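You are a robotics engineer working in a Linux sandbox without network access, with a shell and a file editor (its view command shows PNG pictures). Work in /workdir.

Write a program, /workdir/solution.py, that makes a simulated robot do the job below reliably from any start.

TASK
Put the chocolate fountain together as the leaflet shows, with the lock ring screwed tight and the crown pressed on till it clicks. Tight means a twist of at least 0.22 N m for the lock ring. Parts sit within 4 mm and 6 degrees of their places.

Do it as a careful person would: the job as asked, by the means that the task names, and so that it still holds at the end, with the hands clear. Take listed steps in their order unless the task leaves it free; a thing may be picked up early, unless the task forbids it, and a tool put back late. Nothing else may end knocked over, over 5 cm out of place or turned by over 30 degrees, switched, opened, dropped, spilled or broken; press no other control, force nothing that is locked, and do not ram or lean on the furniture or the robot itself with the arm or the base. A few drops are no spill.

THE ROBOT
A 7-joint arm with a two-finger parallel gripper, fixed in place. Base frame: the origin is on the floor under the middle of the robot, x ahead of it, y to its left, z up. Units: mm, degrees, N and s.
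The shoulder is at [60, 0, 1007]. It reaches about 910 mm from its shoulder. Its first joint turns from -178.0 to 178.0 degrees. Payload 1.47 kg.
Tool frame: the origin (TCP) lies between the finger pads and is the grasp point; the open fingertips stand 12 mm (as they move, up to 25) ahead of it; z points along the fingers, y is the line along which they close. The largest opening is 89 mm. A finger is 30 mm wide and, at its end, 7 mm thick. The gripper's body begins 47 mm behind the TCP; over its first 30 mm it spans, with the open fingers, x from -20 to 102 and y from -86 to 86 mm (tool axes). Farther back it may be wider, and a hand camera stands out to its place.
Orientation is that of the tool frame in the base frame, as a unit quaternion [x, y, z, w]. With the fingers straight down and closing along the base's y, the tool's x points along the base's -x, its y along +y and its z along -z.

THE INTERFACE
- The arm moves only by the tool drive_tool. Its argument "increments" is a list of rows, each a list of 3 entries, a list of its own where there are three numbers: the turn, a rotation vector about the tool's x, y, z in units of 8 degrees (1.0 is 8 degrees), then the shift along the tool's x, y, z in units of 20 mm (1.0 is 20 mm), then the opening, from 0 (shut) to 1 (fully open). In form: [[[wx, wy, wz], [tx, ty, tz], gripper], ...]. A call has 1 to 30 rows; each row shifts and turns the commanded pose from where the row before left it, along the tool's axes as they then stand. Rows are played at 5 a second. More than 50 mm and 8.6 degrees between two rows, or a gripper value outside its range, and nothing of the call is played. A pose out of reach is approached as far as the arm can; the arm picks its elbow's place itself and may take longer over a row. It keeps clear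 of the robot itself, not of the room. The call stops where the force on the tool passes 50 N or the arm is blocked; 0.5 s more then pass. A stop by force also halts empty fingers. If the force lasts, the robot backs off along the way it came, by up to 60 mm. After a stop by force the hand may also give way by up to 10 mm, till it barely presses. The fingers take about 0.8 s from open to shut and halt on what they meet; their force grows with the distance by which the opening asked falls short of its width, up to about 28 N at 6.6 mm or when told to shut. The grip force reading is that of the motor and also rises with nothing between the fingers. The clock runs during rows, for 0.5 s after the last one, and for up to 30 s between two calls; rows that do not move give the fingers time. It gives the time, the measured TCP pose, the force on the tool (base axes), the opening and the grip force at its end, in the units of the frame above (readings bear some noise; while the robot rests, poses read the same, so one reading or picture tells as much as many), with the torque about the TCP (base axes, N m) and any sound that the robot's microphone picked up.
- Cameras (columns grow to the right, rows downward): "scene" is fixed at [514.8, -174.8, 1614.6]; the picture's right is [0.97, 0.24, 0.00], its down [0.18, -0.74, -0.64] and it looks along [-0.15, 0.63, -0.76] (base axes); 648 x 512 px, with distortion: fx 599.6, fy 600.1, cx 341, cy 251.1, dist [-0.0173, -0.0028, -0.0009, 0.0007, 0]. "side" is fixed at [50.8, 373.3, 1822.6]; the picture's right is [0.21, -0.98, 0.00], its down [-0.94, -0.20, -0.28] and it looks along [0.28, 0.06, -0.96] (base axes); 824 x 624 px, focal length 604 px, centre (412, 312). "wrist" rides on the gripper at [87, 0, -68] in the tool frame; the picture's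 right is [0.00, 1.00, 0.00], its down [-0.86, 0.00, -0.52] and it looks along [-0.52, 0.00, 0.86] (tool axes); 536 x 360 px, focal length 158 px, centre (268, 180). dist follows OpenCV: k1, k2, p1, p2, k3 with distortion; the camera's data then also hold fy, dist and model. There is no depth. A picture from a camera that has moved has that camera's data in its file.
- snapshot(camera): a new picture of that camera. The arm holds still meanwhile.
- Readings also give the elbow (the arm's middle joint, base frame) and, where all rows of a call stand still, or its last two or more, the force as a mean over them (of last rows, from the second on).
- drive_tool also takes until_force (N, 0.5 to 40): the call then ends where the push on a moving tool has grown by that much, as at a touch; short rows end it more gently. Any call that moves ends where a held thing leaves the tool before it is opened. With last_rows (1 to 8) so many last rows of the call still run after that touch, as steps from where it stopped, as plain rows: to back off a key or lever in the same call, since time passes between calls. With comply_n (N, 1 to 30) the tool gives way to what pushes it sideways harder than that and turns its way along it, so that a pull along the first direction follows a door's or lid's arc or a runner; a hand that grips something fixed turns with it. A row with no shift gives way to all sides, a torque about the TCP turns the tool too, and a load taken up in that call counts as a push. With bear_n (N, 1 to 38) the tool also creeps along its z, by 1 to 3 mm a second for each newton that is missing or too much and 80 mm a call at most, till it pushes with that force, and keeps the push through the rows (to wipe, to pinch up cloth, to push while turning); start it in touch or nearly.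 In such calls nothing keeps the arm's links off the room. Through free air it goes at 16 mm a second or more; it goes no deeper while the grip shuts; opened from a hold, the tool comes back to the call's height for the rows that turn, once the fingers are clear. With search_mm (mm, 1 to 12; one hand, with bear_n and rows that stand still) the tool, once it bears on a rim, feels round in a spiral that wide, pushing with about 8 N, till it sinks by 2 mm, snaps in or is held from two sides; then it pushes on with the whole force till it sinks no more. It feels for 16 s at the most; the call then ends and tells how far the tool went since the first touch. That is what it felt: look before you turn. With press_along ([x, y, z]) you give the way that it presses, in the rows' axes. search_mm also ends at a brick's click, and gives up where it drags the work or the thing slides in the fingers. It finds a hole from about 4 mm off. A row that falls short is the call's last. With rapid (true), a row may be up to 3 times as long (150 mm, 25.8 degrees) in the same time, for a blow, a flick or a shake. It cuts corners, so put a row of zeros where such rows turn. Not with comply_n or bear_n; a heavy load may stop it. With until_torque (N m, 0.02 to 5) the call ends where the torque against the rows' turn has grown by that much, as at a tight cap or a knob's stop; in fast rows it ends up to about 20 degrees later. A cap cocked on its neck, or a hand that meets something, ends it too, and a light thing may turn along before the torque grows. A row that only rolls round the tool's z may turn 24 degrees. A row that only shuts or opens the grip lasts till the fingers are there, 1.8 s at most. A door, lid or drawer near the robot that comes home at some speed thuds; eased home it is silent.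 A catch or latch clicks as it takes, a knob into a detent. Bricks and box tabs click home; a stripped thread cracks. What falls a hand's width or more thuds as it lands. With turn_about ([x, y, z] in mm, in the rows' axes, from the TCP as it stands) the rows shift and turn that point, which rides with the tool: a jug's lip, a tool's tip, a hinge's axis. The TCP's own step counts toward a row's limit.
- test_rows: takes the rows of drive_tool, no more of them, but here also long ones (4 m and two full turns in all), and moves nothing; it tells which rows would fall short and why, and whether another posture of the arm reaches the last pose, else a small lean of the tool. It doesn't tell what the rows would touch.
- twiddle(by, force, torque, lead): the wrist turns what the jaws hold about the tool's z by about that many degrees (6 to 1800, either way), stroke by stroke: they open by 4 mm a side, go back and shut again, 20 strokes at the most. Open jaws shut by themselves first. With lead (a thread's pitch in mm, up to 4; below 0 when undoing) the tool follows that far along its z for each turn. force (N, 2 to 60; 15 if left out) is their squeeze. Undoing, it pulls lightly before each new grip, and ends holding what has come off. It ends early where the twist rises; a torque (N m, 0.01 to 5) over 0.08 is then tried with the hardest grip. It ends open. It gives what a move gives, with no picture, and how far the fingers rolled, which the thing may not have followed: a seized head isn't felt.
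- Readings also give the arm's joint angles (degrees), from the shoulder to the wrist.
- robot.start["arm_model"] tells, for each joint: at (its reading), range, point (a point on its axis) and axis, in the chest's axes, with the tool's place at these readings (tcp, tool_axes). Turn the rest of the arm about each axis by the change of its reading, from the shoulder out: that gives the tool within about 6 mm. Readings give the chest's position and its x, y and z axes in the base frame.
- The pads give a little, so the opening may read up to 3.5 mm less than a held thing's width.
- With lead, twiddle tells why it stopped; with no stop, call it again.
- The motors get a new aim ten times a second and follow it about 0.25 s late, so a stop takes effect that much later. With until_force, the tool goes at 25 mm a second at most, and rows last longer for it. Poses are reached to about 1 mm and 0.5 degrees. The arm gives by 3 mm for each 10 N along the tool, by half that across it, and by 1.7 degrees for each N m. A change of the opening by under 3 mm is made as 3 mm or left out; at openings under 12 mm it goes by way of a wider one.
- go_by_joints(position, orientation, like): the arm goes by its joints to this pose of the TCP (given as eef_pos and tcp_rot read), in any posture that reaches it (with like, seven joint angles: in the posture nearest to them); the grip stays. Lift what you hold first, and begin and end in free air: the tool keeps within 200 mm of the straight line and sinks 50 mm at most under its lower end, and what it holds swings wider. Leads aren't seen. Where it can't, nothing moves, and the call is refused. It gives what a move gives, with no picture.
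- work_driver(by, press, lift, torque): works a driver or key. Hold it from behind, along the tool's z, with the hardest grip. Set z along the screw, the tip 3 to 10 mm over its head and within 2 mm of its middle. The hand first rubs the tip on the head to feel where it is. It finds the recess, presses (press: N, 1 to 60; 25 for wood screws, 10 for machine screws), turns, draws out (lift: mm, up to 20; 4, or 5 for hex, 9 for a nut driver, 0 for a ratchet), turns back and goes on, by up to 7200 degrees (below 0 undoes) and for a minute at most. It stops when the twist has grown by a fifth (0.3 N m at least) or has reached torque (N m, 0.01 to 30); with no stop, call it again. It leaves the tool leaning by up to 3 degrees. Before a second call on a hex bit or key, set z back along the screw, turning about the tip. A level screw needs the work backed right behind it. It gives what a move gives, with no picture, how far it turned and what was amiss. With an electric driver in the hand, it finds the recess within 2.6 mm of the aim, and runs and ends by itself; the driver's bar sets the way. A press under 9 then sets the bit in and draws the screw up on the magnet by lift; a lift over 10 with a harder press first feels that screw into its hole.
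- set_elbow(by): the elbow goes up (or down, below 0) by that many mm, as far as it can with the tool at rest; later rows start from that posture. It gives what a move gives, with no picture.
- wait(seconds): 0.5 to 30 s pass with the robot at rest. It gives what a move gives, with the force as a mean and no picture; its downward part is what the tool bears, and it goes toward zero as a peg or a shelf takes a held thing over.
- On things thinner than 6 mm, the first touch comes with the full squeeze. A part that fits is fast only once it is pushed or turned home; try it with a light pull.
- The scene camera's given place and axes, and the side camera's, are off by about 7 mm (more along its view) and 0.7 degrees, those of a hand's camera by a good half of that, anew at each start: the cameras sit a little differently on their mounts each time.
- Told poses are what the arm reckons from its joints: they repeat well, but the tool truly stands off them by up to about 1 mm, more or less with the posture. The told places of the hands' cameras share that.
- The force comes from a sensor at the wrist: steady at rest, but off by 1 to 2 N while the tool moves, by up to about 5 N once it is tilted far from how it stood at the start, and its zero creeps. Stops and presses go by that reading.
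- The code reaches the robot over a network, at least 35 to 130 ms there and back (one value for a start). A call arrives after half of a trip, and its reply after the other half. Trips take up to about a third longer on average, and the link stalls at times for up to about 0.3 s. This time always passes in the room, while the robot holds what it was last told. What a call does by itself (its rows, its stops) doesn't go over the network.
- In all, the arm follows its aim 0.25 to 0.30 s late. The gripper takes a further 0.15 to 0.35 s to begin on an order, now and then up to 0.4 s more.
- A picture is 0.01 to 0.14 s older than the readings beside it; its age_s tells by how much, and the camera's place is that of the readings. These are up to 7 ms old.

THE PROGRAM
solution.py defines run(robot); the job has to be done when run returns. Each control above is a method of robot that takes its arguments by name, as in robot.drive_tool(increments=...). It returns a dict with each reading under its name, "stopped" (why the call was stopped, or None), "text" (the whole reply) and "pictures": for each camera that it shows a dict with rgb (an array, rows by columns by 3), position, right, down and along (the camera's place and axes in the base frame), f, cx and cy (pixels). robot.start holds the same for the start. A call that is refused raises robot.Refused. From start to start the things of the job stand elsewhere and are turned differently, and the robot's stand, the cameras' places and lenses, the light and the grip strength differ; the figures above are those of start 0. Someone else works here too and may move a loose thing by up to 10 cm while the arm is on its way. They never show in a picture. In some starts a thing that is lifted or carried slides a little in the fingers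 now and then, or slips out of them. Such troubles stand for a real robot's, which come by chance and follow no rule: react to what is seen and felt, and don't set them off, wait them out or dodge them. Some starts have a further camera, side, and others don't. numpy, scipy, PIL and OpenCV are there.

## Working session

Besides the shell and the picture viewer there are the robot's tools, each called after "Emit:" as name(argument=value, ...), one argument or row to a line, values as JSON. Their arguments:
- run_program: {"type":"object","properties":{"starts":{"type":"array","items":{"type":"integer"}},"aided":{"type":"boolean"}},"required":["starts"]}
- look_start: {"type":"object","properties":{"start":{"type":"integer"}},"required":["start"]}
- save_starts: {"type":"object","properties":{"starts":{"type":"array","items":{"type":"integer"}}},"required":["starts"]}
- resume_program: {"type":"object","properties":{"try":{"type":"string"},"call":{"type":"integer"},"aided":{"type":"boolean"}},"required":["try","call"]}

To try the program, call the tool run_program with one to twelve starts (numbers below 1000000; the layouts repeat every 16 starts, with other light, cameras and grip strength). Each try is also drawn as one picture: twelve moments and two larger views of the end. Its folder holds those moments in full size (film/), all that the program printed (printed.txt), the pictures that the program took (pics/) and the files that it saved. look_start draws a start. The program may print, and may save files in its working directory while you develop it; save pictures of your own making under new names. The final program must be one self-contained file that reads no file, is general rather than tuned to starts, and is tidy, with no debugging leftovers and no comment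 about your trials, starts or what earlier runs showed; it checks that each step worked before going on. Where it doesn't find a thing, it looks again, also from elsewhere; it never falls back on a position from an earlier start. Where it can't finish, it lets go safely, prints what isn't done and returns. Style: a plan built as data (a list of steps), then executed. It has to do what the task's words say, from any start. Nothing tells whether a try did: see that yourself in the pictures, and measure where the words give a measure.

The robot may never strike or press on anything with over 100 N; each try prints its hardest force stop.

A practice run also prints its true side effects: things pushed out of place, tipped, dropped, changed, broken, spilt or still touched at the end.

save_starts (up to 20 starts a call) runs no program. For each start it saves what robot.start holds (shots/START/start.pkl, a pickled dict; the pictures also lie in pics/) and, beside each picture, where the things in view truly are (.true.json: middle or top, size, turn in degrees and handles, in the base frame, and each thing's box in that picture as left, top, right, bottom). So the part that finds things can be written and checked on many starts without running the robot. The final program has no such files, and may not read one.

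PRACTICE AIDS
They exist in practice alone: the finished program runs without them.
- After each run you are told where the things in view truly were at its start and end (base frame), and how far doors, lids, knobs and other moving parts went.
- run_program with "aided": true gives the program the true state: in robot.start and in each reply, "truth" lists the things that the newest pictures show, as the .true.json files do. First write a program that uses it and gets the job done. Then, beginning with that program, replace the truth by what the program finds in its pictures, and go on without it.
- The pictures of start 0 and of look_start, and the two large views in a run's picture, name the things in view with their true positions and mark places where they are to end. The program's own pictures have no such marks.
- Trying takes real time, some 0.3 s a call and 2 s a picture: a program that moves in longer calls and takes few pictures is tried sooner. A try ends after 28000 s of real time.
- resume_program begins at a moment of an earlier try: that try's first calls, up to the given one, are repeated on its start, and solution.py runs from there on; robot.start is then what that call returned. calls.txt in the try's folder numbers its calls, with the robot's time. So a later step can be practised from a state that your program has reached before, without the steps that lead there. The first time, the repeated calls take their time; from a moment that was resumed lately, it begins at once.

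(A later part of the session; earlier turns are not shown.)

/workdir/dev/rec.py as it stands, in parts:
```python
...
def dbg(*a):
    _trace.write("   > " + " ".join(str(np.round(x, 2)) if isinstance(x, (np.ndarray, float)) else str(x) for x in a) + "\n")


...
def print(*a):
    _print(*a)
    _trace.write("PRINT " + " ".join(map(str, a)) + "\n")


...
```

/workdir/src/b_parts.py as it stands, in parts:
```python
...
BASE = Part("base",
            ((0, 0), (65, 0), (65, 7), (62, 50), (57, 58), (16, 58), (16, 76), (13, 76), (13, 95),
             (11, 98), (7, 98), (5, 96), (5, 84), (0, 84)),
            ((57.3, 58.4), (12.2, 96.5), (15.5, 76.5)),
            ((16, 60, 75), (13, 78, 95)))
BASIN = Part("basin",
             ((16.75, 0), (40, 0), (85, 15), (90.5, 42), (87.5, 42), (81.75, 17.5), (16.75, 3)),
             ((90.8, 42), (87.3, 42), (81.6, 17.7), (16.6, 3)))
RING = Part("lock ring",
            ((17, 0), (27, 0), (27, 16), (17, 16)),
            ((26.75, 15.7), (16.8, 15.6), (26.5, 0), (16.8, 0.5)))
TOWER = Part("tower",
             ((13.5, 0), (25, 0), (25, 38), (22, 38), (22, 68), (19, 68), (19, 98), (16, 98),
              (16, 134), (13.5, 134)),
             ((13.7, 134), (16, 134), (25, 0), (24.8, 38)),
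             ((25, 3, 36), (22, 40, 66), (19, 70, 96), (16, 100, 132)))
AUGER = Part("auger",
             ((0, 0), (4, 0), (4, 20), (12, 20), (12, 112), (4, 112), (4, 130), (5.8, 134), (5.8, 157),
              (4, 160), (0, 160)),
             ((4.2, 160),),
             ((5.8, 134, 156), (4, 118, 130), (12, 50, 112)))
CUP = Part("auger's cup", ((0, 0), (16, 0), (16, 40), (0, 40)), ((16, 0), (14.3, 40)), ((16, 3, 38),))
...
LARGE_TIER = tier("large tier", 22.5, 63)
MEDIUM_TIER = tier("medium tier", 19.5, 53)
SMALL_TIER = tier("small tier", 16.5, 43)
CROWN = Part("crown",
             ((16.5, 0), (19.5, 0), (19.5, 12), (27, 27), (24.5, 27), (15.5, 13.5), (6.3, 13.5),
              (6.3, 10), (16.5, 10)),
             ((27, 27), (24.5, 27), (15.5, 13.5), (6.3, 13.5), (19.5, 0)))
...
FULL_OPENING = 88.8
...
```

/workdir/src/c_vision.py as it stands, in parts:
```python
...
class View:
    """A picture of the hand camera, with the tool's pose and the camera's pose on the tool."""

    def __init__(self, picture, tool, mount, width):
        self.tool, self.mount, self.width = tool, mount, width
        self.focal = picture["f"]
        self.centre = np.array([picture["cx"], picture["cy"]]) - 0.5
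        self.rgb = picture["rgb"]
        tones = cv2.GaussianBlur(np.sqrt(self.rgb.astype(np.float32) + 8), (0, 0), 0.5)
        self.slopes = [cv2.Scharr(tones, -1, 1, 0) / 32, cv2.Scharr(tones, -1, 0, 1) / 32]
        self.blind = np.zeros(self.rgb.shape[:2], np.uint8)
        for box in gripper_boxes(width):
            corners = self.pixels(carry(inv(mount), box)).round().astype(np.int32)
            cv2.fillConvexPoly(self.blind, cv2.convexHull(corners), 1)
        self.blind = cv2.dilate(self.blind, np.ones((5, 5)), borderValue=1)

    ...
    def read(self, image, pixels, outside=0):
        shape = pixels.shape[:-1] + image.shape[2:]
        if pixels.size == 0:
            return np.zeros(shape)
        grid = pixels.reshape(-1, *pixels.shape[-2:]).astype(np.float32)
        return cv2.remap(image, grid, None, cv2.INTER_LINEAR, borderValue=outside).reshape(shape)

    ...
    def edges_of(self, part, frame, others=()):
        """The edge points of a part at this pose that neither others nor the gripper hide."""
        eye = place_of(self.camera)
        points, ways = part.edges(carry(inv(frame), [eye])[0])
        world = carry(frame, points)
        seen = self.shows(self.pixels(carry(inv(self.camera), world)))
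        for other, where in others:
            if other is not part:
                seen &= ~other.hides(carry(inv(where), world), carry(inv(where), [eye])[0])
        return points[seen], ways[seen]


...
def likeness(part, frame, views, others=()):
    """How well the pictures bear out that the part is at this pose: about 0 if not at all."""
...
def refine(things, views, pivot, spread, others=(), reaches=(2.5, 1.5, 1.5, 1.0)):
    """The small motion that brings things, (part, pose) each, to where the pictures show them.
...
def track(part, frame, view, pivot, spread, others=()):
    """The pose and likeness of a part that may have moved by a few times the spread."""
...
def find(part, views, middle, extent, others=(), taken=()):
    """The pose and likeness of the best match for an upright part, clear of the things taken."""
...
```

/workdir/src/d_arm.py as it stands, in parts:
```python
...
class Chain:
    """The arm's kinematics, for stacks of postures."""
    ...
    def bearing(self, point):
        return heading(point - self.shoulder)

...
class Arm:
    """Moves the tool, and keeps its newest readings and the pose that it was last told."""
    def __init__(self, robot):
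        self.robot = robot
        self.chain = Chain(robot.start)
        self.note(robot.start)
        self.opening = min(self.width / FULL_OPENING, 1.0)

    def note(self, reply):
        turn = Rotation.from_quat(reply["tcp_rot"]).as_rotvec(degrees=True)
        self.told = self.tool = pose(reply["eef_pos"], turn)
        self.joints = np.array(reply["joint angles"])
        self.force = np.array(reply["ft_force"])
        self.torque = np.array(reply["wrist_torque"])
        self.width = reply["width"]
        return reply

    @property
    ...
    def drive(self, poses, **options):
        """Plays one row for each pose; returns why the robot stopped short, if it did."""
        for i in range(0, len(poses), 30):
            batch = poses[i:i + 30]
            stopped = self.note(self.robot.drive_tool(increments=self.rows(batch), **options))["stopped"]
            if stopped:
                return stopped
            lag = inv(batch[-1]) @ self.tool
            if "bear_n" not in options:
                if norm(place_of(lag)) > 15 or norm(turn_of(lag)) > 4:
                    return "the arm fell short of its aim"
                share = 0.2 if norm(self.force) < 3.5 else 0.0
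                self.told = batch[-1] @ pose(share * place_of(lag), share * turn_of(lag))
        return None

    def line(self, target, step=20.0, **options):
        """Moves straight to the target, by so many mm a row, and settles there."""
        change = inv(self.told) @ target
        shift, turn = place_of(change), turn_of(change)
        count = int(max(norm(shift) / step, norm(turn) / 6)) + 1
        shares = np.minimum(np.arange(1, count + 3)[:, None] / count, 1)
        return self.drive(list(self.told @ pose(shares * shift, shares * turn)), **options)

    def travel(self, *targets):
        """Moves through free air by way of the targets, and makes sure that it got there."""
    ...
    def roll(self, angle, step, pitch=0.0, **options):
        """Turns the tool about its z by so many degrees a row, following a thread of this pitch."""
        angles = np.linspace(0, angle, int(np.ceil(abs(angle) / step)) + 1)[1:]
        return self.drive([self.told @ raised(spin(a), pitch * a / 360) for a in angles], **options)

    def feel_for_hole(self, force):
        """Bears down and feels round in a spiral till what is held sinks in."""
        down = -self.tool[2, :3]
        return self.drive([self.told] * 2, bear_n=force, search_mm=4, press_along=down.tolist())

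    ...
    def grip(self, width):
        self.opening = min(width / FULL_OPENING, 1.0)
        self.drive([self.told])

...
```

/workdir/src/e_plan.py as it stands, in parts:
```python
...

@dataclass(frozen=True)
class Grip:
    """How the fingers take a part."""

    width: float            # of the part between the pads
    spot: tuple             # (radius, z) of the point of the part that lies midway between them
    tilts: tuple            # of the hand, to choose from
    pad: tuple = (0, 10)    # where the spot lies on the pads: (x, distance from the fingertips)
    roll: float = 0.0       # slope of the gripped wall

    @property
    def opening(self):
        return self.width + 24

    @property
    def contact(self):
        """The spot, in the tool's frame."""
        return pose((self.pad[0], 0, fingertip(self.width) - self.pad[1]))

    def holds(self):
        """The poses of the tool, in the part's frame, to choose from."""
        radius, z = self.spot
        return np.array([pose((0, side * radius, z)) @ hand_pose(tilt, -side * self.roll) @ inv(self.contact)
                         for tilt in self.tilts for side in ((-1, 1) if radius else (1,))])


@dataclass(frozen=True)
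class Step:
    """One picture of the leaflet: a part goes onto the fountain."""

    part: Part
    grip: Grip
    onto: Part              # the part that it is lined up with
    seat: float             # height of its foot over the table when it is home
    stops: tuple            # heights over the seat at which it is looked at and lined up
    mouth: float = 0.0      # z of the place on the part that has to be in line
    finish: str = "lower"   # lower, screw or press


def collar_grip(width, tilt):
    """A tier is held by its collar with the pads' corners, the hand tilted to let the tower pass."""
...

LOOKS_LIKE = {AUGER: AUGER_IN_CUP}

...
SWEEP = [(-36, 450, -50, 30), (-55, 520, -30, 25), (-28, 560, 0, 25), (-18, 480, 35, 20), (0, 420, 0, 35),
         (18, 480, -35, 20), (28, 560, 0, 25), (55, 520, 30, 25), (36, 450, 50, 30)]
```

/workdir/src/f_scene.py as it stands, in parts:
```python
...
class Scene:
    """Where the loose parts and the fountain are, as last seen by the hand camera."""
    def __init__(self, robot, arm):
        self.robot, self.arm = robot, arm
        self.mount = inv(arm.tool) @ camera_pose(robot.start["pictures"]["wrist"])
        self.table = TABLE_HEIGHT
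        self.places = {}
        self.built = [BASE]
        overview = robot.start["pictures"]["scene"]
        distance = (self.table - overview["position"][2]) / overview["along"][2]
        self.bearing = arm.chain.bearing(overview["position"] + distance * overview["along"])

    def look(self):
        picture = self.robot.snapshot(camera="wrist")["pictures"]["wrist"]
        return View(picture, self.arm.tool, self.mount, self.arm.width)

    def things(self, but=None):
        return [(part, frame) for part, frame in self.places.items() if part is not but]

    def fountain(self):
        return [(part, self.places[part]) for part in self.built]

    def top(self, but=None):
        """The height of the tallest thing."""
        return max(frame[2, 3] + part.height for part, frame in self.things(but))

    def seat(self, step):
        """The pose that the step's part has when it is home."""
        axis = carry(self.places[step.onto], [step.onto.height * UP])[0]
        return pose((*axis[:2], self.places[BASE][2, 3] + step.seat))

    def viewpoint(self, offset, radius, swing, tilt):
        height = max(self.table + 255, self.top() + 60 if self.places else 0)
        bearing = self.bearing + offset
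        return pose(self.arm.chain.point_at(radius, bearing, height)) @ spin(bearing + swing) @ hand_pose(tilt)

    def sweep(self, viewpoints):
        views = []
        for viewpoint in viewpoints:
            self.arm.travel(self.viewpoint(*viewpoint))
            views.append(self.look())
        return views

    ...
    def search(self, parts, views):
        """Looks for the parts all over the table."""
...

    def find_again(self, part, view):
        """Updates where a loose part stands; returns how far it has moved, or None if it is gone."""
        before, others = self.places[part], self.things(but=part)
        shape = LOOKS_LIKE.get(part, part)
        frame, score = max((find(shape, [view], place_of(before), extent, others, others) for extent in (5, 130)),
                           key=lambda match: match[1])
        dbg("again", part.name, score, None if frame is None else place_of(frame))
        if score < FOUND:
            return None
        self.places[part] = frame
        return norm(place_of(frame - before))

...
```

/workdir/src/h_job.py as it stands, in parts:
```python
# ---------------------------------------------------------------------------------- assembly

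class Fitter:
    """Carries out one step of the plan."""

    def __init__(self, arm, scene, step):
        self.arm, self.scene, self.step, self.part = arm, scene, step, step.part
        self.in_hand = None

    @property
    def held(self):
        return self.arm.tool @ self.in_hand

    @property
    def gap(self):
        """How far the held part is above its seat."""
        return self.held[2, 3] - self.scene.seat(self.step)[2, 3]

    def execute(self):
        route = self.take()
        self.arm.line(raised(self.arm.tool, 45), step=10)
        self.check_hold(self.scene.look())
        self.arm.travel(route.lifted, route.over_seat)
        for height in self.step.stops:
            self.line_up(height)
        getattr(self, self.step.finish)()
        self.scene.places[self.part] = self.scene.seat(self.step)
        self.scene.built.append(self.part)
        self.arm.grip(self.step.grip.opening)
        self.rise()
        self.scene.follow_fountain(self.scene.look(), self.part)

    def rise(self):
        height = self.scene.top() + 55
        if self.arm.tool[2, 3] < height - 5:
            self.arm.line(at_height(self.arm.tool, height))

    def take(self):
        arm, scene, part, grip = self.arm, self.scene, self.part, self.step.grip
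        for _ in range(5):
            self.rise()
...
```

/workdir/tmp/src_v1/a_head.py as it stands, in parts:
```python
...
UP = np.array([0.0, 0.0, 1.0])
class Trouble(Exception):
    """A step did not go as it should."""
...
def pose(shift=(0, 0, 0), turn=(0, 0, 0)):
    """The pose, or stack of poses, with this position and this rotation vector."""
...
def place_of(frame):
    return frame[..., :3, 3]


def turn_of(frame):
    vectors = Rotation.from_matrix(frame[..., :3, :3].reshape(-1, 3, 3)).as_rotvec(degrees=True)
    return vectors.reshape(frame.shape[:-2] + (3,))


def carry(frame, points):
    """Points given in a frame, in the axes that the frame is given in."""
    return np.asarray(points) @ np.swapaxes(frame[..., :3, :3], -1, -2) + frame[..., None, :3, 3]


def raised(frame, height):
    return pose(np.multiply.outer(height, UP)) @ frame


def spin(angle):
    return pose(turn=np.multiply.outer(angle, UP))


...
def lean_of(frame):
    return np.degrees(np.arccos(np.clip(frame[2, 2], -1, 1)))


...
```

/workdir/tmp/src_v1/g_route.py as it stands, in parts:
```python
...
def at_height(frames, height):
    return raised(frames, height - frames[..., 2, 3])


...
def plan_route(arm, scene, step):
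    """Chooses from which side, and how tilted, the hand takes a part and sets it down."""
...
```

```bash
cd /workdir; python3 - <<'E'
s=open('src/d_arm.py').read()
s=s.replace('''        self.width = reply["width"]
''','''        self.width = reply["width"]
        self.heard += str(reply.get("heard") or "")
''').replace('''        self.chain = Chain(robot.start)
''','''        self.chain = Chain(robot.start)
        self.heard = ""
''').replace("share = 0.2 if norm(self.force) < 3.5 else 0.0","share = 0.2 if norm(self.force) < 3.5 else 0.0")
open('src/d_arm.py','w').write(s)

s=open('src/e_plan.py').read()
a=s.index("@dataclass(frozen=True)\nclass Step"); b=s.index("LOOKS_LIKE")
s=s[:a]+'''@dataclass(frozen=True)
class Step:
    """One thing that the leaflet asks for."""

    action: str             # place, screw or press
    part: Part
    grip: Grip
    onto: Part              # the part that it is lined up with
    seat: float             # height of its foot over the table when the step is done
    slack: float            # any higher than this over its seat, it has caught on something
    stops: tuple = ()       # heights over the seat at which it is looked at and lined up
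    mouth: float = 0.0      # z of the place on the part that has to be in line

    def __str__(self):
        return f"{self.action} the {self.part.name}"


def collar_grip(width, tilt):
    """A tier is held by its collar with the pads' corners, the hand tilted to let the tower pass."""
    return Grip(width, (0, 21.5), (tilt,), pad=(-15, 1))


RING_GRIP = Grip(54, (0, 8), (0, 12, 24), pad=(0, 0.5))

PLAN = [
    Step("place", BASIN, Grip(5.6, (86.5, 32), (0,), roll=16.5), BASE, 58, 8, stops=(90, 60)),
    Step("place", RING, RING_GRIP, BASE, 71, 3, stops=(46, 15)),
    Step("screw", RING, RING_GRIP, BASE, 62, 3),
    Step("place", TOWER, Grip(32, (0, 118), (0, 10, 20, 30)), BASE, 78, 7, stops=(70, 28)),
    Step("place", AUGER, Grip(12, (0, 144), (0, 10, 20, 30)), TOWER, 82, 6, stops=(150, 118), mouth=20),
    Step("place", LARGE_TIER, collar_grip(52, 63), TOWER, 98, 7, stops=(160, 106, 38), mouth=17),
    Step("place", MEDIUM_TIER, collar_grip(46, 50), TOWER, 130, 7, stops=(128, 74, 38), mouth=17),
    Step("place", SMALL_TIER, collar_grip(40, 45), TOWER, 162, 7, stops=(96, 42), mouth=17),
    Step("place", CROWN, Grip(54, (0, 26.5), (0, 10, 20)), TOWER, 203.5, 4.5, stops=(52, 17)),
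    Step("press", CROWN, Grip(41, (0, 27), (0, 15), pad=(0, 0)), TOWER, 202, 3),
]

THREAD_PITCH = 3.0
TIGHT = 0.3         # N m that the lock ring has to bear, safely more than the task asks
STROKE_END = 75.0   # how far the camera swings to either side while the hand screws
FOUND = 0.15        # least likeness of a part that is really there
ATTEMPTS = 5

'''+s[b:]
open('src/e_plan.py','w').write(s)

s=open('src/c_vision.py').read()
s=s.replace('''    def __init__(self, picture, tool, mount, width):
        self.tool, self.mount, self.width = tool, mount, width
''','''    def __init__(self, picture, tool, mount, width, held=()):
        self.tool, self.mount, self.held = tool, mount, held
''').replace("        for other, where in others:\n            if other is not part:","        for other, where in [*others, *self.held]:\n            if other is not part:")
open('src/c_vision.py','w').write(s)

s=open('src/f_scene.py').read()
s=s.replace('''        self.built = [BASE]
''','''        self.built = [BASE]
        self.in_hand = {}
''').replace('''        return View(picture, self.arm.tool, self.mount, self.arm.width)
''','''        held = [(part, self.arm.tool @ frame) for part, frame in self.in_hand.items()]
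        return View(picture, self.arm.tool, self.mount, self.arm.width, held)
''')
s=s.replace('''        height = max(self.table + 255, self.top() + 60 if self.places else 0)
''','''        height = max(self.table + 255, self.top() + 60 + sum(part.height for part in self.in_hand))
''').replace("for part, frame in self.things(but))\n","for part, frame in self.things(but), default=0)\n").replace("return max(frame[2, 3] + part.height for part, frame in self.things(but), default=0)","return max((frame[2, 3] + part.height for part, frame in self.things(but)), default=0)")
a=s.index("    def find_again")
s=s[:a]+'''    def find_again(self, part, views):
        """Updates where a part stands; returns how far it has moved, or None if it isn't near."""
        before, others = self.places[part], self.things(but=part)
        moving = self.built if part in self.built else [part]
        others = [(other, frame) for other, frame in others if other not in moving]
        matches = [find(LOOKS_LIKE.get(part, part), views, place_of(before), 5, others)]
        if matches[0][1] < 2 * FOUND:
            matches.append(find(LOOKS_LIKE.get(part, part), views, place_of(before), 130, others, others))
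        frame, score = max(matches, key=lambda match: match[1])
        dbg("again", part.name, score, None if frame is None else place_of(frame))
        if score < FOUND:
            return None
        for other in moving:
            self.places[other] = frame @ inv(before) @ self.places[other]
        return norm(place_of(frame - before))

    def seek(self, part):
        """Looks for a part from all round, near its last place and then all over the table."""
        views = self.sweep(SWEEP)
        if part not in self.places or self.find_again(part, views) is None:
            if part not in self.built:
                self.places.pop(part, None)
                self.search([part], views)
            if part in self.built or part not in self.places:
                raise Trouble(f"the {part.name} is not to be seen")

    @property
    def landmark(self):
        """The part that shows best where the fountain stands."""
        return BASIN if BASIN in self.built else BASE

    def follow_fountain(self, view, target):
        """Updates where the fountain stands, the target part in particular; False if it has gone."""
        others = self.things()
        motion = refine(self.fountain(), [view], self.places[BASE], (0.7, 0.7, 0.3, 0.01, 0.01, 0.01), others)
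        dbg("fountain", place_of(motion @ self.places[target]), np.array([likeness(p, motion @ f, [view], others) for p, f in self.fountain()]))
        if max(likeness(part, motion @ frame, [view], others) for part, frame in self.fountain()) < FOUND:
            return False
        for part in self.built:
            self.places[part] = motion @ self.places[part]
        frame = self.places[target]
        self.places[target] = refine([(target, frame)], [view], frame, (0.3, 0.3, 0.01, 0.01, 0.01, 0.01),
                                     others, reaches=(1.5, 1.0)) @ frame
        return True


'''
open('src/f_scene.py','w').write(s)

open('src/h_job.py','w').write('''# ---------------------------------------------------------------------------------- assembly

class Fitter:
    """Carries out one step of the plan.  Its actions can be taken up again after a Trouble."""

    def __init__(self, arm, scene, step):
        self.arm, self.scene, self.step = arm, scene, step
        self.part, self.grip = step.part, step.grip
        self.route = self.origin = None

    # The part in the hand

    @property
    def held(self):
        return self.arm.tool @ self.scene.in_hand[self.part]

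    @property
    def gap(self):
        """How far the held part is above its seat."""
        return self.held[2, 3] - self.scene.seat(self.step)[2, 3]

    def has_part(self):
        """Whether the shut fingers stand as far apart as the part is wide."""
        return self.arm.opening == 0 and abs(self.arm.width - self.grip.width) < 3 + self.grip.width / 20

    def check_hold(self):
        """Looks at how the part sits in the fingers now, and returns that view."""
        if not self.has_part():
            raise Trouble(f"the {self.part.name} is not in the fingers")
        view, pivot, others = self.scene.look(), self.arm.tool @ self.grip.contact, self.scene.things()
        frame, score = track(self.part, self.held, view, pivot, (1, 0.5, 1, 0.5, 0.7, 0.4), others)
        if score < 2 * FOUND:
            slid, better = track(self.part, self.held, view, pivot, (3, 0.5, 3, 1, 3, 0.4), others)
            if better > score + 0.08:
                frame, score = slid, better
        dbg("hold", place_of(inv(pivot) @ frame @ inv(self.held) @ pivot), turn_of(inv(pivot) @ frame @ inv(self.held) @ pivot), float(score), "centre", carry(frame, [self.part.height / 2 * UP])[0], "lean", lean_of(frame))
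        self.scene.in_hand[self.part] = inv(self.arm.tool) @ frame
        return view

    def aim(self, seat, height):
        """The tool's pose that has the held part upright and this high over a seat."""
        mouth = carry(self.held, [self.step.mouth * UP])[0]
        upright = np.degrees(np.cross(self.held[:3, 2], UP))
        return pose(place_of(seat) + (height + self.step.mouth) * UP, upright) @ pose(-mouth) @ self.arm.tool

    # Placing

    def place(self):
        """Takes the part and lowers it onto the fountain."""
        arm, scene = self.arm, self.scene
        if not self.has_part():
            scene.in_hand.clear()
            self.take()
            self.move(raised(arm.told, 45), step=10)
            self.check_hold()
            arm.travel(self.route.lifted)
        else:
            self.move(at_height(arm.tool, self.route.over_seat[2, 3]))
        arm.travel(self.route.over_seat)
        for height in self.step.stops:
            self.line_up(height)
        self.lower()
        self.let_go(scene.seat(self.step))
        view = scene.look()
        dbg("placed", float(likeness(self.part, scene.places[self.part], [view], scene.things())))
        scene.built.append(self.part)
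        scene.follow_fountain(view, self.part)

    def move(self, target, step=5.0):
        """Moves straight where nothing should be in the way."""
        stopped = self.arm.line(target, step, until_force=6)
        if stopped:
            raise Trouble(stopped)

    def rise(self):
        height = self.scene.top() + 55
        if self.arm.tool[2, 3] < height - 5:
            self.arm.line(at_height(self.arm.told, height))

    def take(self):
        """Closes the fingers on the part once it has stayed where it is all the way down."""
        arm, scene, part = self.arm, self.scene, self.part
        moved = 0 if part in scene.places else None
        for _ in range(ATTEMPTS):
            self.rise()
            if moved is None:
                arm.grip(FULL_OPENING)
                scene.seek(part)
            self.route = plan_route(arm, scene, self.step)
            hold = inv(scene.places[part]) @ self.route.grasp
            arm.travel(self.route.over_part)
            arm.grip(self.grip.opening)
            for height in (part.height - self.grip.spot[1] + 30, 0, None):
                moved = scene.find_again(part, [scene.look()])
                if moved is None or moved > 6:
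                    break
                if height is None:
                    return self.close_on(hold)
                self.move(raised(scene.places[part] @ hold, height), step=15 if height else 5)
        raise Trouble(f"the {part.name} does not stay in its place")

    def close_on(self, hold):
        arm, scene = self.arm, self.scene
        arm.grip(0)
        if not self.has_part():
            arm.grip(self.grip.opening)
            raise Trouble(f"the fingers missed the {self.part.name}")
        self.origin = scene.places.pop(self.part)
        if self.part is AUGER:
            scene.places.setdefault(CUP, self.origin)
        in_hand = inv(arm.tool) @ self.origin
        off_middle = (in_hand @ hold @ self.grip.contact)[1, 3]
        scene.in_hand[self.part] = pose((0, -off_middle, 0)) @ in_hand
        dbg("grasp err", place_of(in_hand @ hold), turn_of(in_hand @ hold), "width", arm.width)

    def line_up(self, height):
        """Brings the part to this height over its seat, and corrects by what the camera sees."""
        scene, step = self.scene, self.step
        self.move(self.aim(scene.seat(step), height))
        if not scene.follow_fountain(self.check_hold(), step.onto):
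            self.move(at_height(self.arm.told, self.route.over_seat[2, 3]))
            scene.seek(scene.landmark)
            raise Trouble("the fountain was not where it had been")
        self.move(self.aim(scene.seat(step), height - 1))

    def lower(self):
        """Lowers the part till it rests on its seat, feeling for the way wherever it catches."""
        for _ in range(4):
            self.arm.line(raised(self.arm.told, -self.gap - 10), step=2.5, until_force=5)
            self.check_hold()
            dbg("sunk", self.gap)
            if self.gap < self.step.slack:
                return
            self.arm.feel_for_hole(3)
        raise Trouble(f"the {self.part.name} catches {self.gap:.0f} mm over its seat")

    def let_go(self, frame):
        self.arm.grip(self.grip.opening)
        self.scene.in_hand.clear()
        self.scene.places[self.part] = frame
        self.rise()

    # Fastening

    def screw(self):
        """Runs the ring down its thread stroke by stroke, till it is tight."""
        arm, scene = self.arm, self.scene
        arm.grip(self.grip.opening)
        hold = spin(arm.chain.bearing(place_of(scene.places[RING])) + STROKE_END) @ self.grip.holds()[0]
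        self.come_over(hold)
        self.move(scene.places[RING] @ hold)
        idle = arm.torque[2]
        for _ in range(12):
            arm.grip(0)
            if not self.has_part():
                raise Trouble("the fingers missed the lock ring")
            start = arm.told
            resists = arm.roll(2 * STROKE_END, 5, THREAD_PITCH, until_torque=TIGHT / 2)
            scene.places[RING] = raised(scene.places[RING], arm.told[2, 3] - start[2, 3])
            if resists and self.tighten(idle):
                gap = scene.places[RING][2, 3] - scene.seat(self.step)[2, 3]
                dbg("screwed", gap)
                if gap > self.step.slack:
                    raise Trouble(f"the lock ring binds {gap:.0f} mm over its seat")
                return self.let_go(scene.seat(self.step))
            arm.grip(self.grip.width + 12)
            arm.roll(arm.swing - STROKE_END, 22)
        raise Trouble("the lock ring does not get tight")

    def tighten(self, idle):
        """Turns on degree by degree, bearing down so that the base stays, till the twist holds."""
        twists = [0.0]
        while len(twists) < 12 and self.has_part():
            self.arm.roll(1, 1, bear_n=4)
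            twists.append(self.arm.torque[2] - idle)
            if min(twists[-2:]) > TIGHT:
                print(f"lock ring tightened with {twists[-1]:.2f} N m")
                return True
        return False

    def press(self):
        """Pushes on the crown's rim with both fingertips, harder each time, till it clicks."""
        arm, scene = self.arm, self.scene
        self.rise()
        arm.grip(self.grip.width)
        facing = spin(arm.chain.bearing(place_of(scene.places[CROWN])))
        upright, tilted = facing @ self.grip.holds()
        in_reach = arm.reaches([at_height(scene.places[CROWN] @ upright, scene.top() + 75)])
        hold = upright if in_reach else tilted @ pose((15, 0, 0))
        self.come_over(hold)
        self.move(raised(scene.places[CROWN] @ hold, 8))
        for force in (5, 15, 24, 32, 40):
            arm.line(raised(arm.told, -12 - 0.8 * force), step=2, until_force=force)
            gap = (arm.tool @ inv(hold))[2, 3] - scene.seat(self.step)[2, 3]
            dbg("pressed", gap)
            if "snap" in arm.heard or "click" in arm.heard:
                print("the crown clicked")
                return self.rise()
            if abs(gap) > 2 * self.step.slack:
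                break
        self.rise()
        raise Trouble("the crown did not click")

    def come_over(self, hold):
        """Brings the empty hand over its hold on the part, making sure where the fountain is."""
        scene = self.scene
        self.rise()
        self.arm.travel(at_height(scene.places[self.part] @ hold, scene.top() + 55))
        if not scene.follow_fountain(scene.look(), self.part):
            scene.seek(scene.landmark)
            raise Trouble("the fountain was not where it had been")

    # Giving up

    def back_off(self):
        """Sets a part that is still held down where it came from, and takes the hand clear."""
        arm = self.arm
        if self.scene.in_hand and self.has_part():
            arm.line(at_height(arm.told, self.route.over_seat[2, 3]))
            arm.travel(self.route.lifted)
            arm.line(self.aim(self.origin, 50))
            arm.line(self.aim(self.origin, -10), step=2.5, until_force=5)
        arm.grip(self.grip.opening)
        self.rise()


def carry_out(robot, action):
    """Tries an action a few times; returns whether it worked."""
    for _ in range(ATTEMPTS):
        try:
            action()
            return True
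        except (Trouble, robot.Refused) as trouble:
            print("trouble:", trouble)
    return False


def run(robot):
    arm = Arm(robot)
    scene = Scene(robot, arm)
    to_do = list(PLAN)
    if carry_out(robot, scene.survey):
        while to_do:
            fitter = Fitter(arm, scene, to_do[0])
            dbg("STEP", to_do[0])
            if not carry_out(robot, getattr(fitter, to_do[0].action)):
                carry_out(robot, fitter.back_off)
                break
            to_do.pop(0)
    print("not done: " + ", ".join(map(str, to_do)) if to_do else "the fountain is put together")


''')
E
cat > dev/sum.py <<'E'
import sys,glob,re
for d in sorted(glob.glob('runs/%s*'%sys.argv[1]),key=lambda d:int(d.split('start')[1])):
    T=open(d+'/trace.txt').read().split('\n'); out=[]; n=0
    for l in T:
        if l.startswith('#'): n=int(l[1:].split()[0])
        if '> STEP' in l: w=l.split(); out.append('|'+(w[4][:3] if w[2]=='place' else w[2])+'@%d'%n)
        elif '> sunk' in l or '> screwed' in l or '> pressed' in l: out.append('%.0f'%float(l.split()[2]))
        elif '> placed' in l: out.append('L%.0f'%(100*float(l.split()[2])))
        elif 'search_mm' in l: out.append('SEARCH')
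        elif l.startswith('PRINT') and ('trouble' in l or 'not done' in l or 'Trace' in l): out.append('[#%d %s]'%(n,l[6:70]))
        if 'heard' in l: out.append('<%s>'%l.split('heard:')[1].split('|')[0].strip())
    print(d[5:],' '.join(out))
E
./build.sh
```

```text
1202 solution.py
```

Emit:
run_program(
  starts=[0,1,2,3,4,5,6,7],
  aided=true,
)

```text
start 0: the program ran to its end; ended at 610 s after 329 calls; force stops 0; side effects: none; picture: runs/016_start0/film.png
truly, at the start (base frame, mm): chocolate fountain base middle [479.0, 516.0, 804.0], turned -164.0 degrees; fountain basin middle [243.0, 753.0, 782.0], turned 31.0 degrees; fountain tower middle [122.0, 639.0, 828.0], turned -38.0 degrees; auger middle [640.0, 420.0, 841.0], turned -47.0 degrees; large fountain tier middle [702.0, 321.0, 777.0], turned -47.0 degrees; medium fountain tier middle [594.0, 208.0, 777.0], turned -47.0 degrees; small fountain tier middle [541.0, 322.0, 777.0], turned -47.0 degrees; lock ring middle [252.0, 539.0, 769.0], turned -38.0 degrees; fountain crown middle [187.0, 589.0, 774.0], turned -38.0 degrees
truly, at the end (base frame, mm): chocolate fountain base middle [479.0, 517.0, 804.0], turned -165.0 degrees; fountain basin middle [479.0, 517.0, 834.0], turned -20.0 degrees; fountain tower middle [479.0, 517.0, 900.0], turned -96.0 degrees; auger middle [478.0, 516.0, 917.0], turned -24.0 degrees; large fountain tier middle [479.0, 518.0, 869.0], turned -8.0 degrees; medium fountain tier middle [479.0, 517.0, 901.0], turned -35.0 degrees; small fountain tier middle [479.0, 517.0, 933.0], turned -45.0 degrees; lock ring middle [479.0, 516.0, 825.0], turned -93.0 degrees; fountain crown middle [479.0, 517.0, 970.0], turned -117.0 degrees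; chocolate fountain leaflet middle [643.0, 714.0, 888.0], turned -45.0 degrees; fountain tier tray middle [618.0, 297.0, 778.0], turned -47.0 degrees; fountain basin tray middle [254.0, 676.0, 763.0], turned -38.0 degrees
lock ring tightened with 0.55 N m
trouble: the auger does not stay in its place
trouble: the auger does not stay in its place
trouble: the auger does not stay in its place
the crown clicked
the fountain is put together

start 1: the program ran to its end; ended at 635 s after 331 calls; force stops 0; side effects: none; picture: runs/016_start1/film.png
truly, at the start (base frame, mm): chocolate fountain base middle [458.0, 88.0, 804.0], turned -42.0 degrees; fountain basin middle [501.0, 374.0, 782.0], turned -103.0 degrees; fountain tower middle [359.0, 491.0, 828.0], turned -103.0 degrees; auger middle [547.0, -132.0, 841.0], turned -96.0 degrees; large fountain tier middle [513.0, -244.0, 777.0], turned -96.0 degrees; medium fountain tier middle [357.0, -237.0, 777.0], turned -96.0 degrees; small fountain tier middle [408.0, -121.0, 777.0], turned -96.0 degrees; lock ring middle [322.0, 331.0, 769.0], turned -103.0 degrees; fountain crown middle [340.0, 411.0, 774.0], turned -103.0 degrees; fountain tier tray middle [440.0, -195.0, 778.0], turned -96.0 degrees; chocolate fountain leaflet middle [760.0, 100.0, 888.0], turned -90.0 degrees
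truly, at the end (base frame, mm): chocolate fountain base middle [457.0, 88.0, 804.0], turned -43.0 degrees; fountain basin middle [458.0, 88.0, 834.0], turned -76.0 degrees; fountain tower middle [458.0, 88.0, 900.0], turned -149.0 degrees; auger middle [457.0, 88.0, 917.0], turned -69.0 degrees; large fountain tier middle [459.0, 88.0, 869.0], turned -53.0 degrees; medium fountain tier middle [458.0, 88.0, 901.0], turned -45.0 degrees; small fountain tier middle [458.0, 88.0, 933.0], turned -60.0 degrees; lock ring middle [458.0, 88.0, 825.0], turned -149.0 degrees; fountain crown middle [458.0, 88.0, 970.0], turned -146.0 degrees; chocolate fountain leaflet middle [760.0, 100.0, 888.0], turned -90.0 degrees; fountain tier tray middle [440.0, -195.0, 778.0], turned -96.0 degrees; fountain basin tray middle [447.0, 387.0, 763.0], turned -103.0 degrees
trouble: stopped in row 5: the held thing left the tool; the commanded pose is now the measured one
lock ring tightened with 0.56 N m
trouble: stopped in row 4: the held thing left the tool; the commanded pose is now the measured one
the crown clicked
the fountain is put together

start 2: the program ran to its end; ended at 518 s after 272 calls; force stops 0; side effects: none; picture: runs/016_start2/film.png
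truly, at the start (base frame, mm): chocolate fountain base middle [458.0, 81.0, 804.0], turned 118.0 degrees; fountain basin middle [502.0, 409.0, 782.0], turned 2.0 degrees; fountain tower middle [338.0, 434.0, 828.0], turned -87.0 degrees; auger middle [551.0, -136.0, 841.0], turned -95.0 degrees; large fountain tier middle [519.0, -249.0, 777.0], turned -95.0 degrees; medium fountain tier middle [363.0, -244.0, 777.0], turned -95.0 degrees; small fountain tier middle [412.0, -128.0, 777.0], turned -95.0 degrees; lock ring middle [345.0, 270.0, 769.0], turned -87.0 degrees; fountain crown middle [341.0, 352.0, 774.0], turned -87.0 degrees; fountain tier tray middle [445.0, -201.0, 778.0], turned -95.0 degrees; chocolate fountain leaflet middle [760.0, 100.0, 888.0], turned -90.0 degrees
truly, at the end (base frame, mm): chocolate fountain base middle [458.0, 81.0, 804.0], turned 118.0 degrees; fountain basin middle [458.0, 81.0, 834.0], turned 20.0 degrees; fountain tower middle [458.0, 81.0, 900.0], turned -133.0 degrees; auger middle [458.0, 81.0, 917.0], turned -69.0 degrees; large fountain tier middle [458.0, 82.0, 869.0], turned -55.0 degrees; medium fountain tier middle [459.0, 81.0, 901.0], turned -45.0 degrees; small fountain tier middle [458.0, 81.0, 933.0], turned -64.0 degrees; lock ring middle [457.0, 81.0, 825.0], turned -121.0 degrees; fountain crown middle [458.0, 81.0, 970.0], turned -128.0 degrees; chocolate fountain leaflet middle [760.0, 100.0, 888.0], turned -90.0 degrees; fountain basin tray middle [451.0, 357.0, 763.0], turned -87.0 degrees; fountain tier tray middle [445.0, -201.0, 778.0], turned -95.0 degrees
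lock ring tightened with 0.43 N m
the crown clicked
the fountain is put together

start 3: the program ran to its end; ended at 528 s after 266 calls; force stops 0; side effects: none; picture: runs/016_start3/film.png
truly, at the start (base frame, mm): chocolate fountain base middle [395.0, 341.0, 804.0], turned -98.0 degrees; fountain basin middle [220.0, 552.0, 782.0], turned -38.0 degrees; fountain tower middle [54.0, 472.0, 828.0], turned -38.0 degrees; auger middle [574.0, 255.0, 841.0], turned -35.0 degrees; large fountain tier middle [656.0, 172.0, 777.0], turned -35.0 degrees; medium fountain tier middle [575.0, 38.0, 777.0], turned -35.0 degrees; small fountain tier middle [498.0, 137.0, 777.0], turned -35.0 degrees; lock ring middle [184.0, 372.0, 769.0], turned -38.0 degrees; fountain crown middle [119.0, 422.0, 774.0], turned -38.0 degrees; fountain tier tray middle [579.0, 130.0, 778.0], turned -35.0 degrees
truly, at the end (base frame, mm): chocolate fountain base middle [395.0, 341.0, 804.0], turned -99.0 degrees; fountain basin middle [395.0, 341.0, 834.0], turned -17.0 degrees; fountain tower middle [395.0, 342.0, 900.0], turned -83.0 degrees; auger middle [396.0, 341.0, 917.0], turned -16.0 degrees; large fountain tier middle [395.0, 342.0, 869.0], turned 10.0 degrees; medium fountain tier middle [395.0, 341.0, 901.0], turned 7.0 degrees; small fountain tier middle [395.0, 342.0, 933.0], turned -7.0 degrees; lock ring middle [395.0, 341.0, 825.0], turned -71.0 degrees; fountain crown middle [395.0, 342.0, 970.0], turned -75.0 degrees; chocolate fountain leaflet middle [608.0, 537.0, 888.0], turned -45.0 degrees; fountain basin tray middle [186.0, 509.0, 763.0], turned -38.0 degrees; fountain tier tray middle [579.0, 130.0, 778.0], turned -35.0 degrees
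lock ring tightened with 0.67 N m
the crown clicked
the fountain is put together

start 4: the program ran to its end; ended at 412 s after 224 calls; force stops 0; side effects: none; picture: runs/016_start4/film.png
truly, at the start (base frame, mm): chocolate fountain base middle [443.0, 514.0, 804.0], turned -67.0 degrees; fountain basin middle [240.0, 756.0, 782.0], turned -62.0 degrees; fountain tower middle [80.0, 677.0, 828.0], turned -45.0 degrees; auger middle [610.0, 430.0, 841.0], turned -41.0 degrees; large fountain tier middle [682.0, 338.0, 777.0], turned -41.0 degrees; medium fountain tier middle [587.0, 214.0, 777.0], turned -41.0 degrees; small fountain tier middle [522.0, 321.0, 777.0], turned -41.0 degrees; lock ring middle [196.0, 561.0, 769.0], turned -45.0 degrees; fountain crown middle [138.0, 619.0, 774.0], turned -45.0 degrees; fountain basin tray middle [216.0, 696.0, 763.0], turned -45.0 degrees
truly, at the end (base frame, mm): chocolate fountain base middle [443.0, 515.0, 804.0], turned -71.0 degrees; fountain basin middle [444.0, 515.0, 834.0], turned -86.0 degrees; fountain tower middle [444.0, 515.0, 900.0], turned -81.0 degrees; auger middle [613.0, 509.0, 782.0], turned 118.0 degrees; large fountain tier middle [682.0, 338.0, 777.0], turned -41.0 degrees; medium fountain tier middle [587.0, 214.0, 777.0], turned -41.0 degrees; small fountain tier middle [522.0, 321.0, 777.0], turned -41.0 degrees; lock ring middle [443.0, 515.0, 825.0], turned -76.0 degrees; fountain crown middle [138.0, 619.0, 774.0], turned -45.0 degrees; fountain tier tray middle [601.0, 306.0, 778.0], turned -41.0 degrees; chocolate fountain leaflet middle [643.0, 714.0, 888.0], turned -45.0 degrees
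lock ring tightened with 0.54 N m
trouble: the auger does not stay in its place
trouble: stopped in row 7: the force on the tool changed by as much as was asked; the commanded pose now lies on the row's line, as far along as the tool got
trouble: stopped in row 7: the force on the tool changed by as much as was asked; the commanded pose now lies on the row's line, as far along as the tool got
trouble: stopped in row 8: the force on the tool changed by as much as was asked; the commanded pose now lies on the row's line, as far along as the tool got
trouble: stopped in row 7: the force on the tool changed by as much as was asked; the commanded pose now lies on the row's line, as far along as the tool got
not done: place the auger, place the large tier, place the medium tier, place the small tier, place the crown, press the crown

start 5: the program ran to its end; ended at 782 s after 344 calls; force stops 0; side effects: none; picture: runs/016_start5/film.png
truly, at the start (base frame, mm): chocolate fountain base middle [416.0, 346.0, 804.0], turned 56.0 degrees; fountain basin middle [235.0, 619.0, 782.0], turned -47.0 degrees; fountain tower middle [58.0, 568.0, 828.0], turned -47.0 degrees; auger middle [650.0, 295.0, 841.0], turned -53.0 degrees; large fountain tier middle [703.0, 190.0, 777.0], turned -53.0 degrees; medium fountain tier middle [585.0, 88.0, 777.0], turned -53.0 degrees; small fountain tier middle [542.0, 206.0, 777.0], turned -53.0 degrees; lock ring middle [169.0, 447.0, 769.0], turned -47.0 degrees; fountain crown middle [114.0, 507.0, 774.0], turned -47.0 degrees; chocolate fountain leaflet middle [643.0, 573.0, 888.0], turned -45.0 degrees; fountain basin tray middle [195.0, 582.0, 763.0], turned -47.0 degrees
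truly, at the end (base frame, mm): chocolate fountain base middle [416.0, 347.0, 804.0], turned 55.0 degrees; fountain basin middle [416.0, 346.0, 834.0], turned -55.0 degrees; fountain tower middle [415.0, 347.0, 900.0], turned -100.0 degrees; auger middle [415.0, 347.0, 917.0], turned -37.0 degrees; large fountain tier middle [415.0, 348.0, 869.0], turned 6.0 degrees; medium fountain tier middle [416.0, 348.0, 901.0], turned -17.0 degrees; small fountain tier middle [416.0, 348.0, 933.0], turned -35.0 degrees; lock ring middle [415.0, 347.0, 825.0], turned -84.0 degrees; fountain crown middle [415.0, 347.0, 970.0], turned -87.0 degrees; chocolate fountain leaflet middle [643.0, 573.0, 888.0], turned -45.0 degrees; fountain tier tray middle [616.0, 175.0, 778.0], turned -53.0 degrees; fountain basin tray middle [195.0, 582.0, 763.0], turned -47.0 degrees
truly, parts that move: pink bakery box left front ear turns from 90 (shut) to 0 (open) degrees: -0 at the start, -0 to -0 on the way, -0 at the end; pink bakery box front wall turns from 90 (shut) to 0 (open) degrees: 0 at the start, 0 to 0 on the way, 0 at the end; pink bakery box right front ear turns from 90 (shut) to 0 (open) degrees: -0 at the start, -0 to -0 on the way, -0 at the end
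lock ring tightened with 0.58 N m
trouble: the auger catches 12 mm over its seat
trouble: the auger catches 9 mm over its seat
trouble: stopped in row 5: the held thing left the tool; the commanded pose is now the measured one
the crown clicked
the fountain is put together

start 6: the program ran to its end; ended at 405 s after 207 calls; force stops 0; side effects: none; picture: runs/016_start6/film.png
truly, at the start (base frame, mm): chocolate fountain base middle [464.0, 359.0, 804.0], turned 145.0 degrees; fountain basin middle [279.0, 640.0, 782.0], turned 113.0 degrees; fountain tower middle [111.0, 578.0, 828.0], turned -46.0 degrees; auger middle [683.0, 267.0, 841.0], turned -40.0 degrees; large fountain tier middle [757.0, 176.0, 777.0], turned -40.0 degrees; medium fountain tier middle [664.0, 50.0, 777.0], turned -40.0 degrees; small fountain tier middle [597.0, 156.0, 777.0], turned -40.0 degrees; lock ring middle [225.0, 459.0, 769.0], turned -46.0 degrees; fountain crown middle [168.0, 518.0, 774.0], turned -46.0 degrees; fountain tier tray middle [676.0, 142.0, 778.0], turned -40.0 degrees
truly, at the end (base frame, mm): chocolate fountain base middle [464.0, 359.0, 804.0], turned 145.0 degrees; fountain basin middle [463.0, 360.0, 834.0], turned 60.0 degrees; fountain tower middle [111.0, 578.0, 828.0], turned -46.0 degrees; auger middle [683.0, 267.0, 841.0], turned -40.0 degrees; large fountain tier middle [757.0, 176.0, 777.0], turned -40.0 degrees; medium fountain tier middle [664.0, 50.0, 777.0], turned -40.0 degrees; small fountain tier middle [597.0, 156.0, 777.0], turned -40.0 degrees; lock ring middle [285.0, 498.0, 769.0], turned -45.0 degrees; fountain crown middle [168.0, 518.0, 774.0], turned -46.0 degrees; fountain basin tray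 middle [247.0, 594.0, 763.0], turned -46.0 degrees; chocolate fountain leaflet middle [681.0, 604.0, 888.0], turned -45.0 degrees
trouble: the lock ring does not stay in its place
trouble: the lock ring does not stay in its place
trouble: the lock ring does not stay in its place
trouble: the lock ring does not stay in its place
trouble: the lock ring does not stay in its place
not done: place the lock ring, screw the lock ring, place the tower, place the auger, place the large tier, place the medium tier, place the small tier, place the crown, press the crown

start 7: the program ran to its end; ended at 529 s after 272 calls; force stops 0; side effects: none; picture: runs/016_start7/film.png
truly, at the start (base frame, mm): chocolate fountain base middle [391.0, 263.0, 804.0], turned -169.0 degrees; fountain basin middle [217.0, 553.0, 782.0], turned -48.0 degrees; fountain tower middle [39.0, 503.0, 828.0], turned -48.0 degrees; auger middle [606.0, 223.0, 841.0], turned -46.0 degrees; large fountain tier middle [670.0, 125.0, 777.0], turned -46.0 degrees; medium fountain tier middle [566.0, 9.0, 777.0], turned -46.0 degrees; small fountain tier middle [509.0, 121.0, 777.0], turned -46.0 degrees; lock ring middle [150.0, 381.0, 769.0], turned -48.0 degrees; fountain crown middle [94.0, 442.0, 774.0], turned -48.0 degrees; fountain tier tray middle [586.0, 99.0, 778.0], turned -46.0 degrees
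truly, at the end (base frame, mm): chocolate fountain base middle [391.0, 263.0, 804.0], turned -170.0 degrees; fountain basin middle [391.0, 263.0, 834.0], turned -35.0 degrees; fountain tower middle [391.0, 262.0, 900.0], turned -101.0 degrees; auger middle [391.0, 262.0, 917.0], turned -30.0 degrees; large fountain tier middle [392.0, 263.0, 869.0], turned -19.0 degrees; medium fountain tier middle [392.0, 263.0, 901.0], turned 6.0 degrees; small fountain tier middle [392.0, 262.0, 933.0], turned -22.0 degrees; lock ring middle [391.0, 263.0, 825.0], turned -66.0 degrees; fountain crown middle [391.0, 262.0, 970.0], turned -92.0 degrees; fountain tier tray middle [586.0, 99.0, 778.0], turned -46.0 degrees; chocolate fountain leaflet middle [608.0, 537.0, 888.0], turned -45.0 degrees; fountain basin tray middle [176.0, 516.0, 763.0], turned -48.0 degrees
lock ring tightened with 0.32 N m
the crown clicked
the fountain is put together
```

```bash
cd /workdir; python3 dev/sum.py 016; df -h /workdir | tail -1; du -sh runs
```

```text
016_start0 |bas@19 2 L53 |loc@43 1 L53 |screw@67 -1 |tow@106 -2 L36 |aug@130 [#150 trouble: the auger does not stay in its place] [#170 trouble: the auger does not stay in its place] [#190 trouble: the auger does not stay in its place] -8 L8 |lar@219 -0 L55 |med@246 -0 L29 |sma@273 5 L30 |cro@297 1 L34 |press@321 1 <snap> -0
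016_start1 |bas@19 [#31 trouble: stopped in row 5: the held thing left the tool; the com] 0 L66 |loc@74 1 L51 |screw@98 0 |tow@139 -3 L40 |aug@163 1 L17 |lar@188 -0 L57 |med@215 -0 L23 |sma@242 [#254 trouble: stopped in row 4: the held thing left the tool; the com] 4 L29 |cro@298 0 L39 |press@322 2 2 <snap> -1
016_start2 |bas@19 -0 L54 |loc@43 3 L41 |screw@67 0 |tow@112 -4 L36 |aug@136 -2 L-1 |lar@161 0 L53 |med@188 0 L22 |sma@215 5 L27 |cro@239 1 L26 |press@263 2 3 <snap> 1
016_start3 |bas@19 1 L56 |loc@43 1 L53 |screw@67 0 |tow@106 -3 L34 |aug@130 -2 L36 |lar@155 0 L49 |med@182 0 L25 |sma@209 4 L29 |cro@233 0 L36 |press@257 2 2 <snap> 1
016_start4 |bas@19 18 SEARCH 3 L59 |loc@46 1 L39 |screw@70 -0 |tow@112 -4 L23 |aug@136 [#182 trouble: the auger does not stay in its place] [#200 trouble: stopped in row 7: the force on the tool changed by as m] [#206 trouble: stopped in row 7: the force on the tool changed by as m] [#212 trouble: stopped in row 8: the force on the tool changed by as m] [#218 trouble: stopped in row 7: the force on the tool changed by as m] [#224 not done: place the auger, place the large tier, place the mediu]
016_start5 |bas@19 1 L48 |loc@43 1 L57 |screw@67 -0 |tow@107 -3 L37 |aug@131 11 SEARCH 11 SEARCH 12 SEARCH 12 SEARCH [#163 trouble: the auger catches 12 mm over its seat] 8 SEARCH 8 SEARCH 8 SEARCH 9 SEARCH [#185 trouble: the auger catches 9 mm over its seat] 5 L27 |lar@200 -0 L47 |med@227 -0 L34 |sma@254 <thud> [#266 trouble: stopped in row 5: the held thing left the tool; the com] 2 L34 |cro@310 -0 L27 |press@334 2 2 2 <snap> 1
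016_start6 |bas@19 1 L59 |loc@43 [#76 trouble: the lock ring does not stay in its place] [#110 trouble: the lock ring does not stay in its place] [#141 trouble: the lock ring does not stay in its place] [#175 trouble: the lock ring does not stay in its place] [#206 trouble: the lock ring does not stay in its place] [#207 not done: place the lock ring, screw the lock ring, place the to]
016_start7 |bas@19 2 L46 |loc@43 -0 L42 |screw@67 0 |tow@111 -0 L34 |aug@135 -7 L18 |lar@160 -0 L49 |med@187 0 L24 |sma@214 6 L15 |cro@238 1 L27 |press@262 3 3 3 <snap> 2
/dev/vda        252G  2.6G   79G   4% /
1.2G	runs
```

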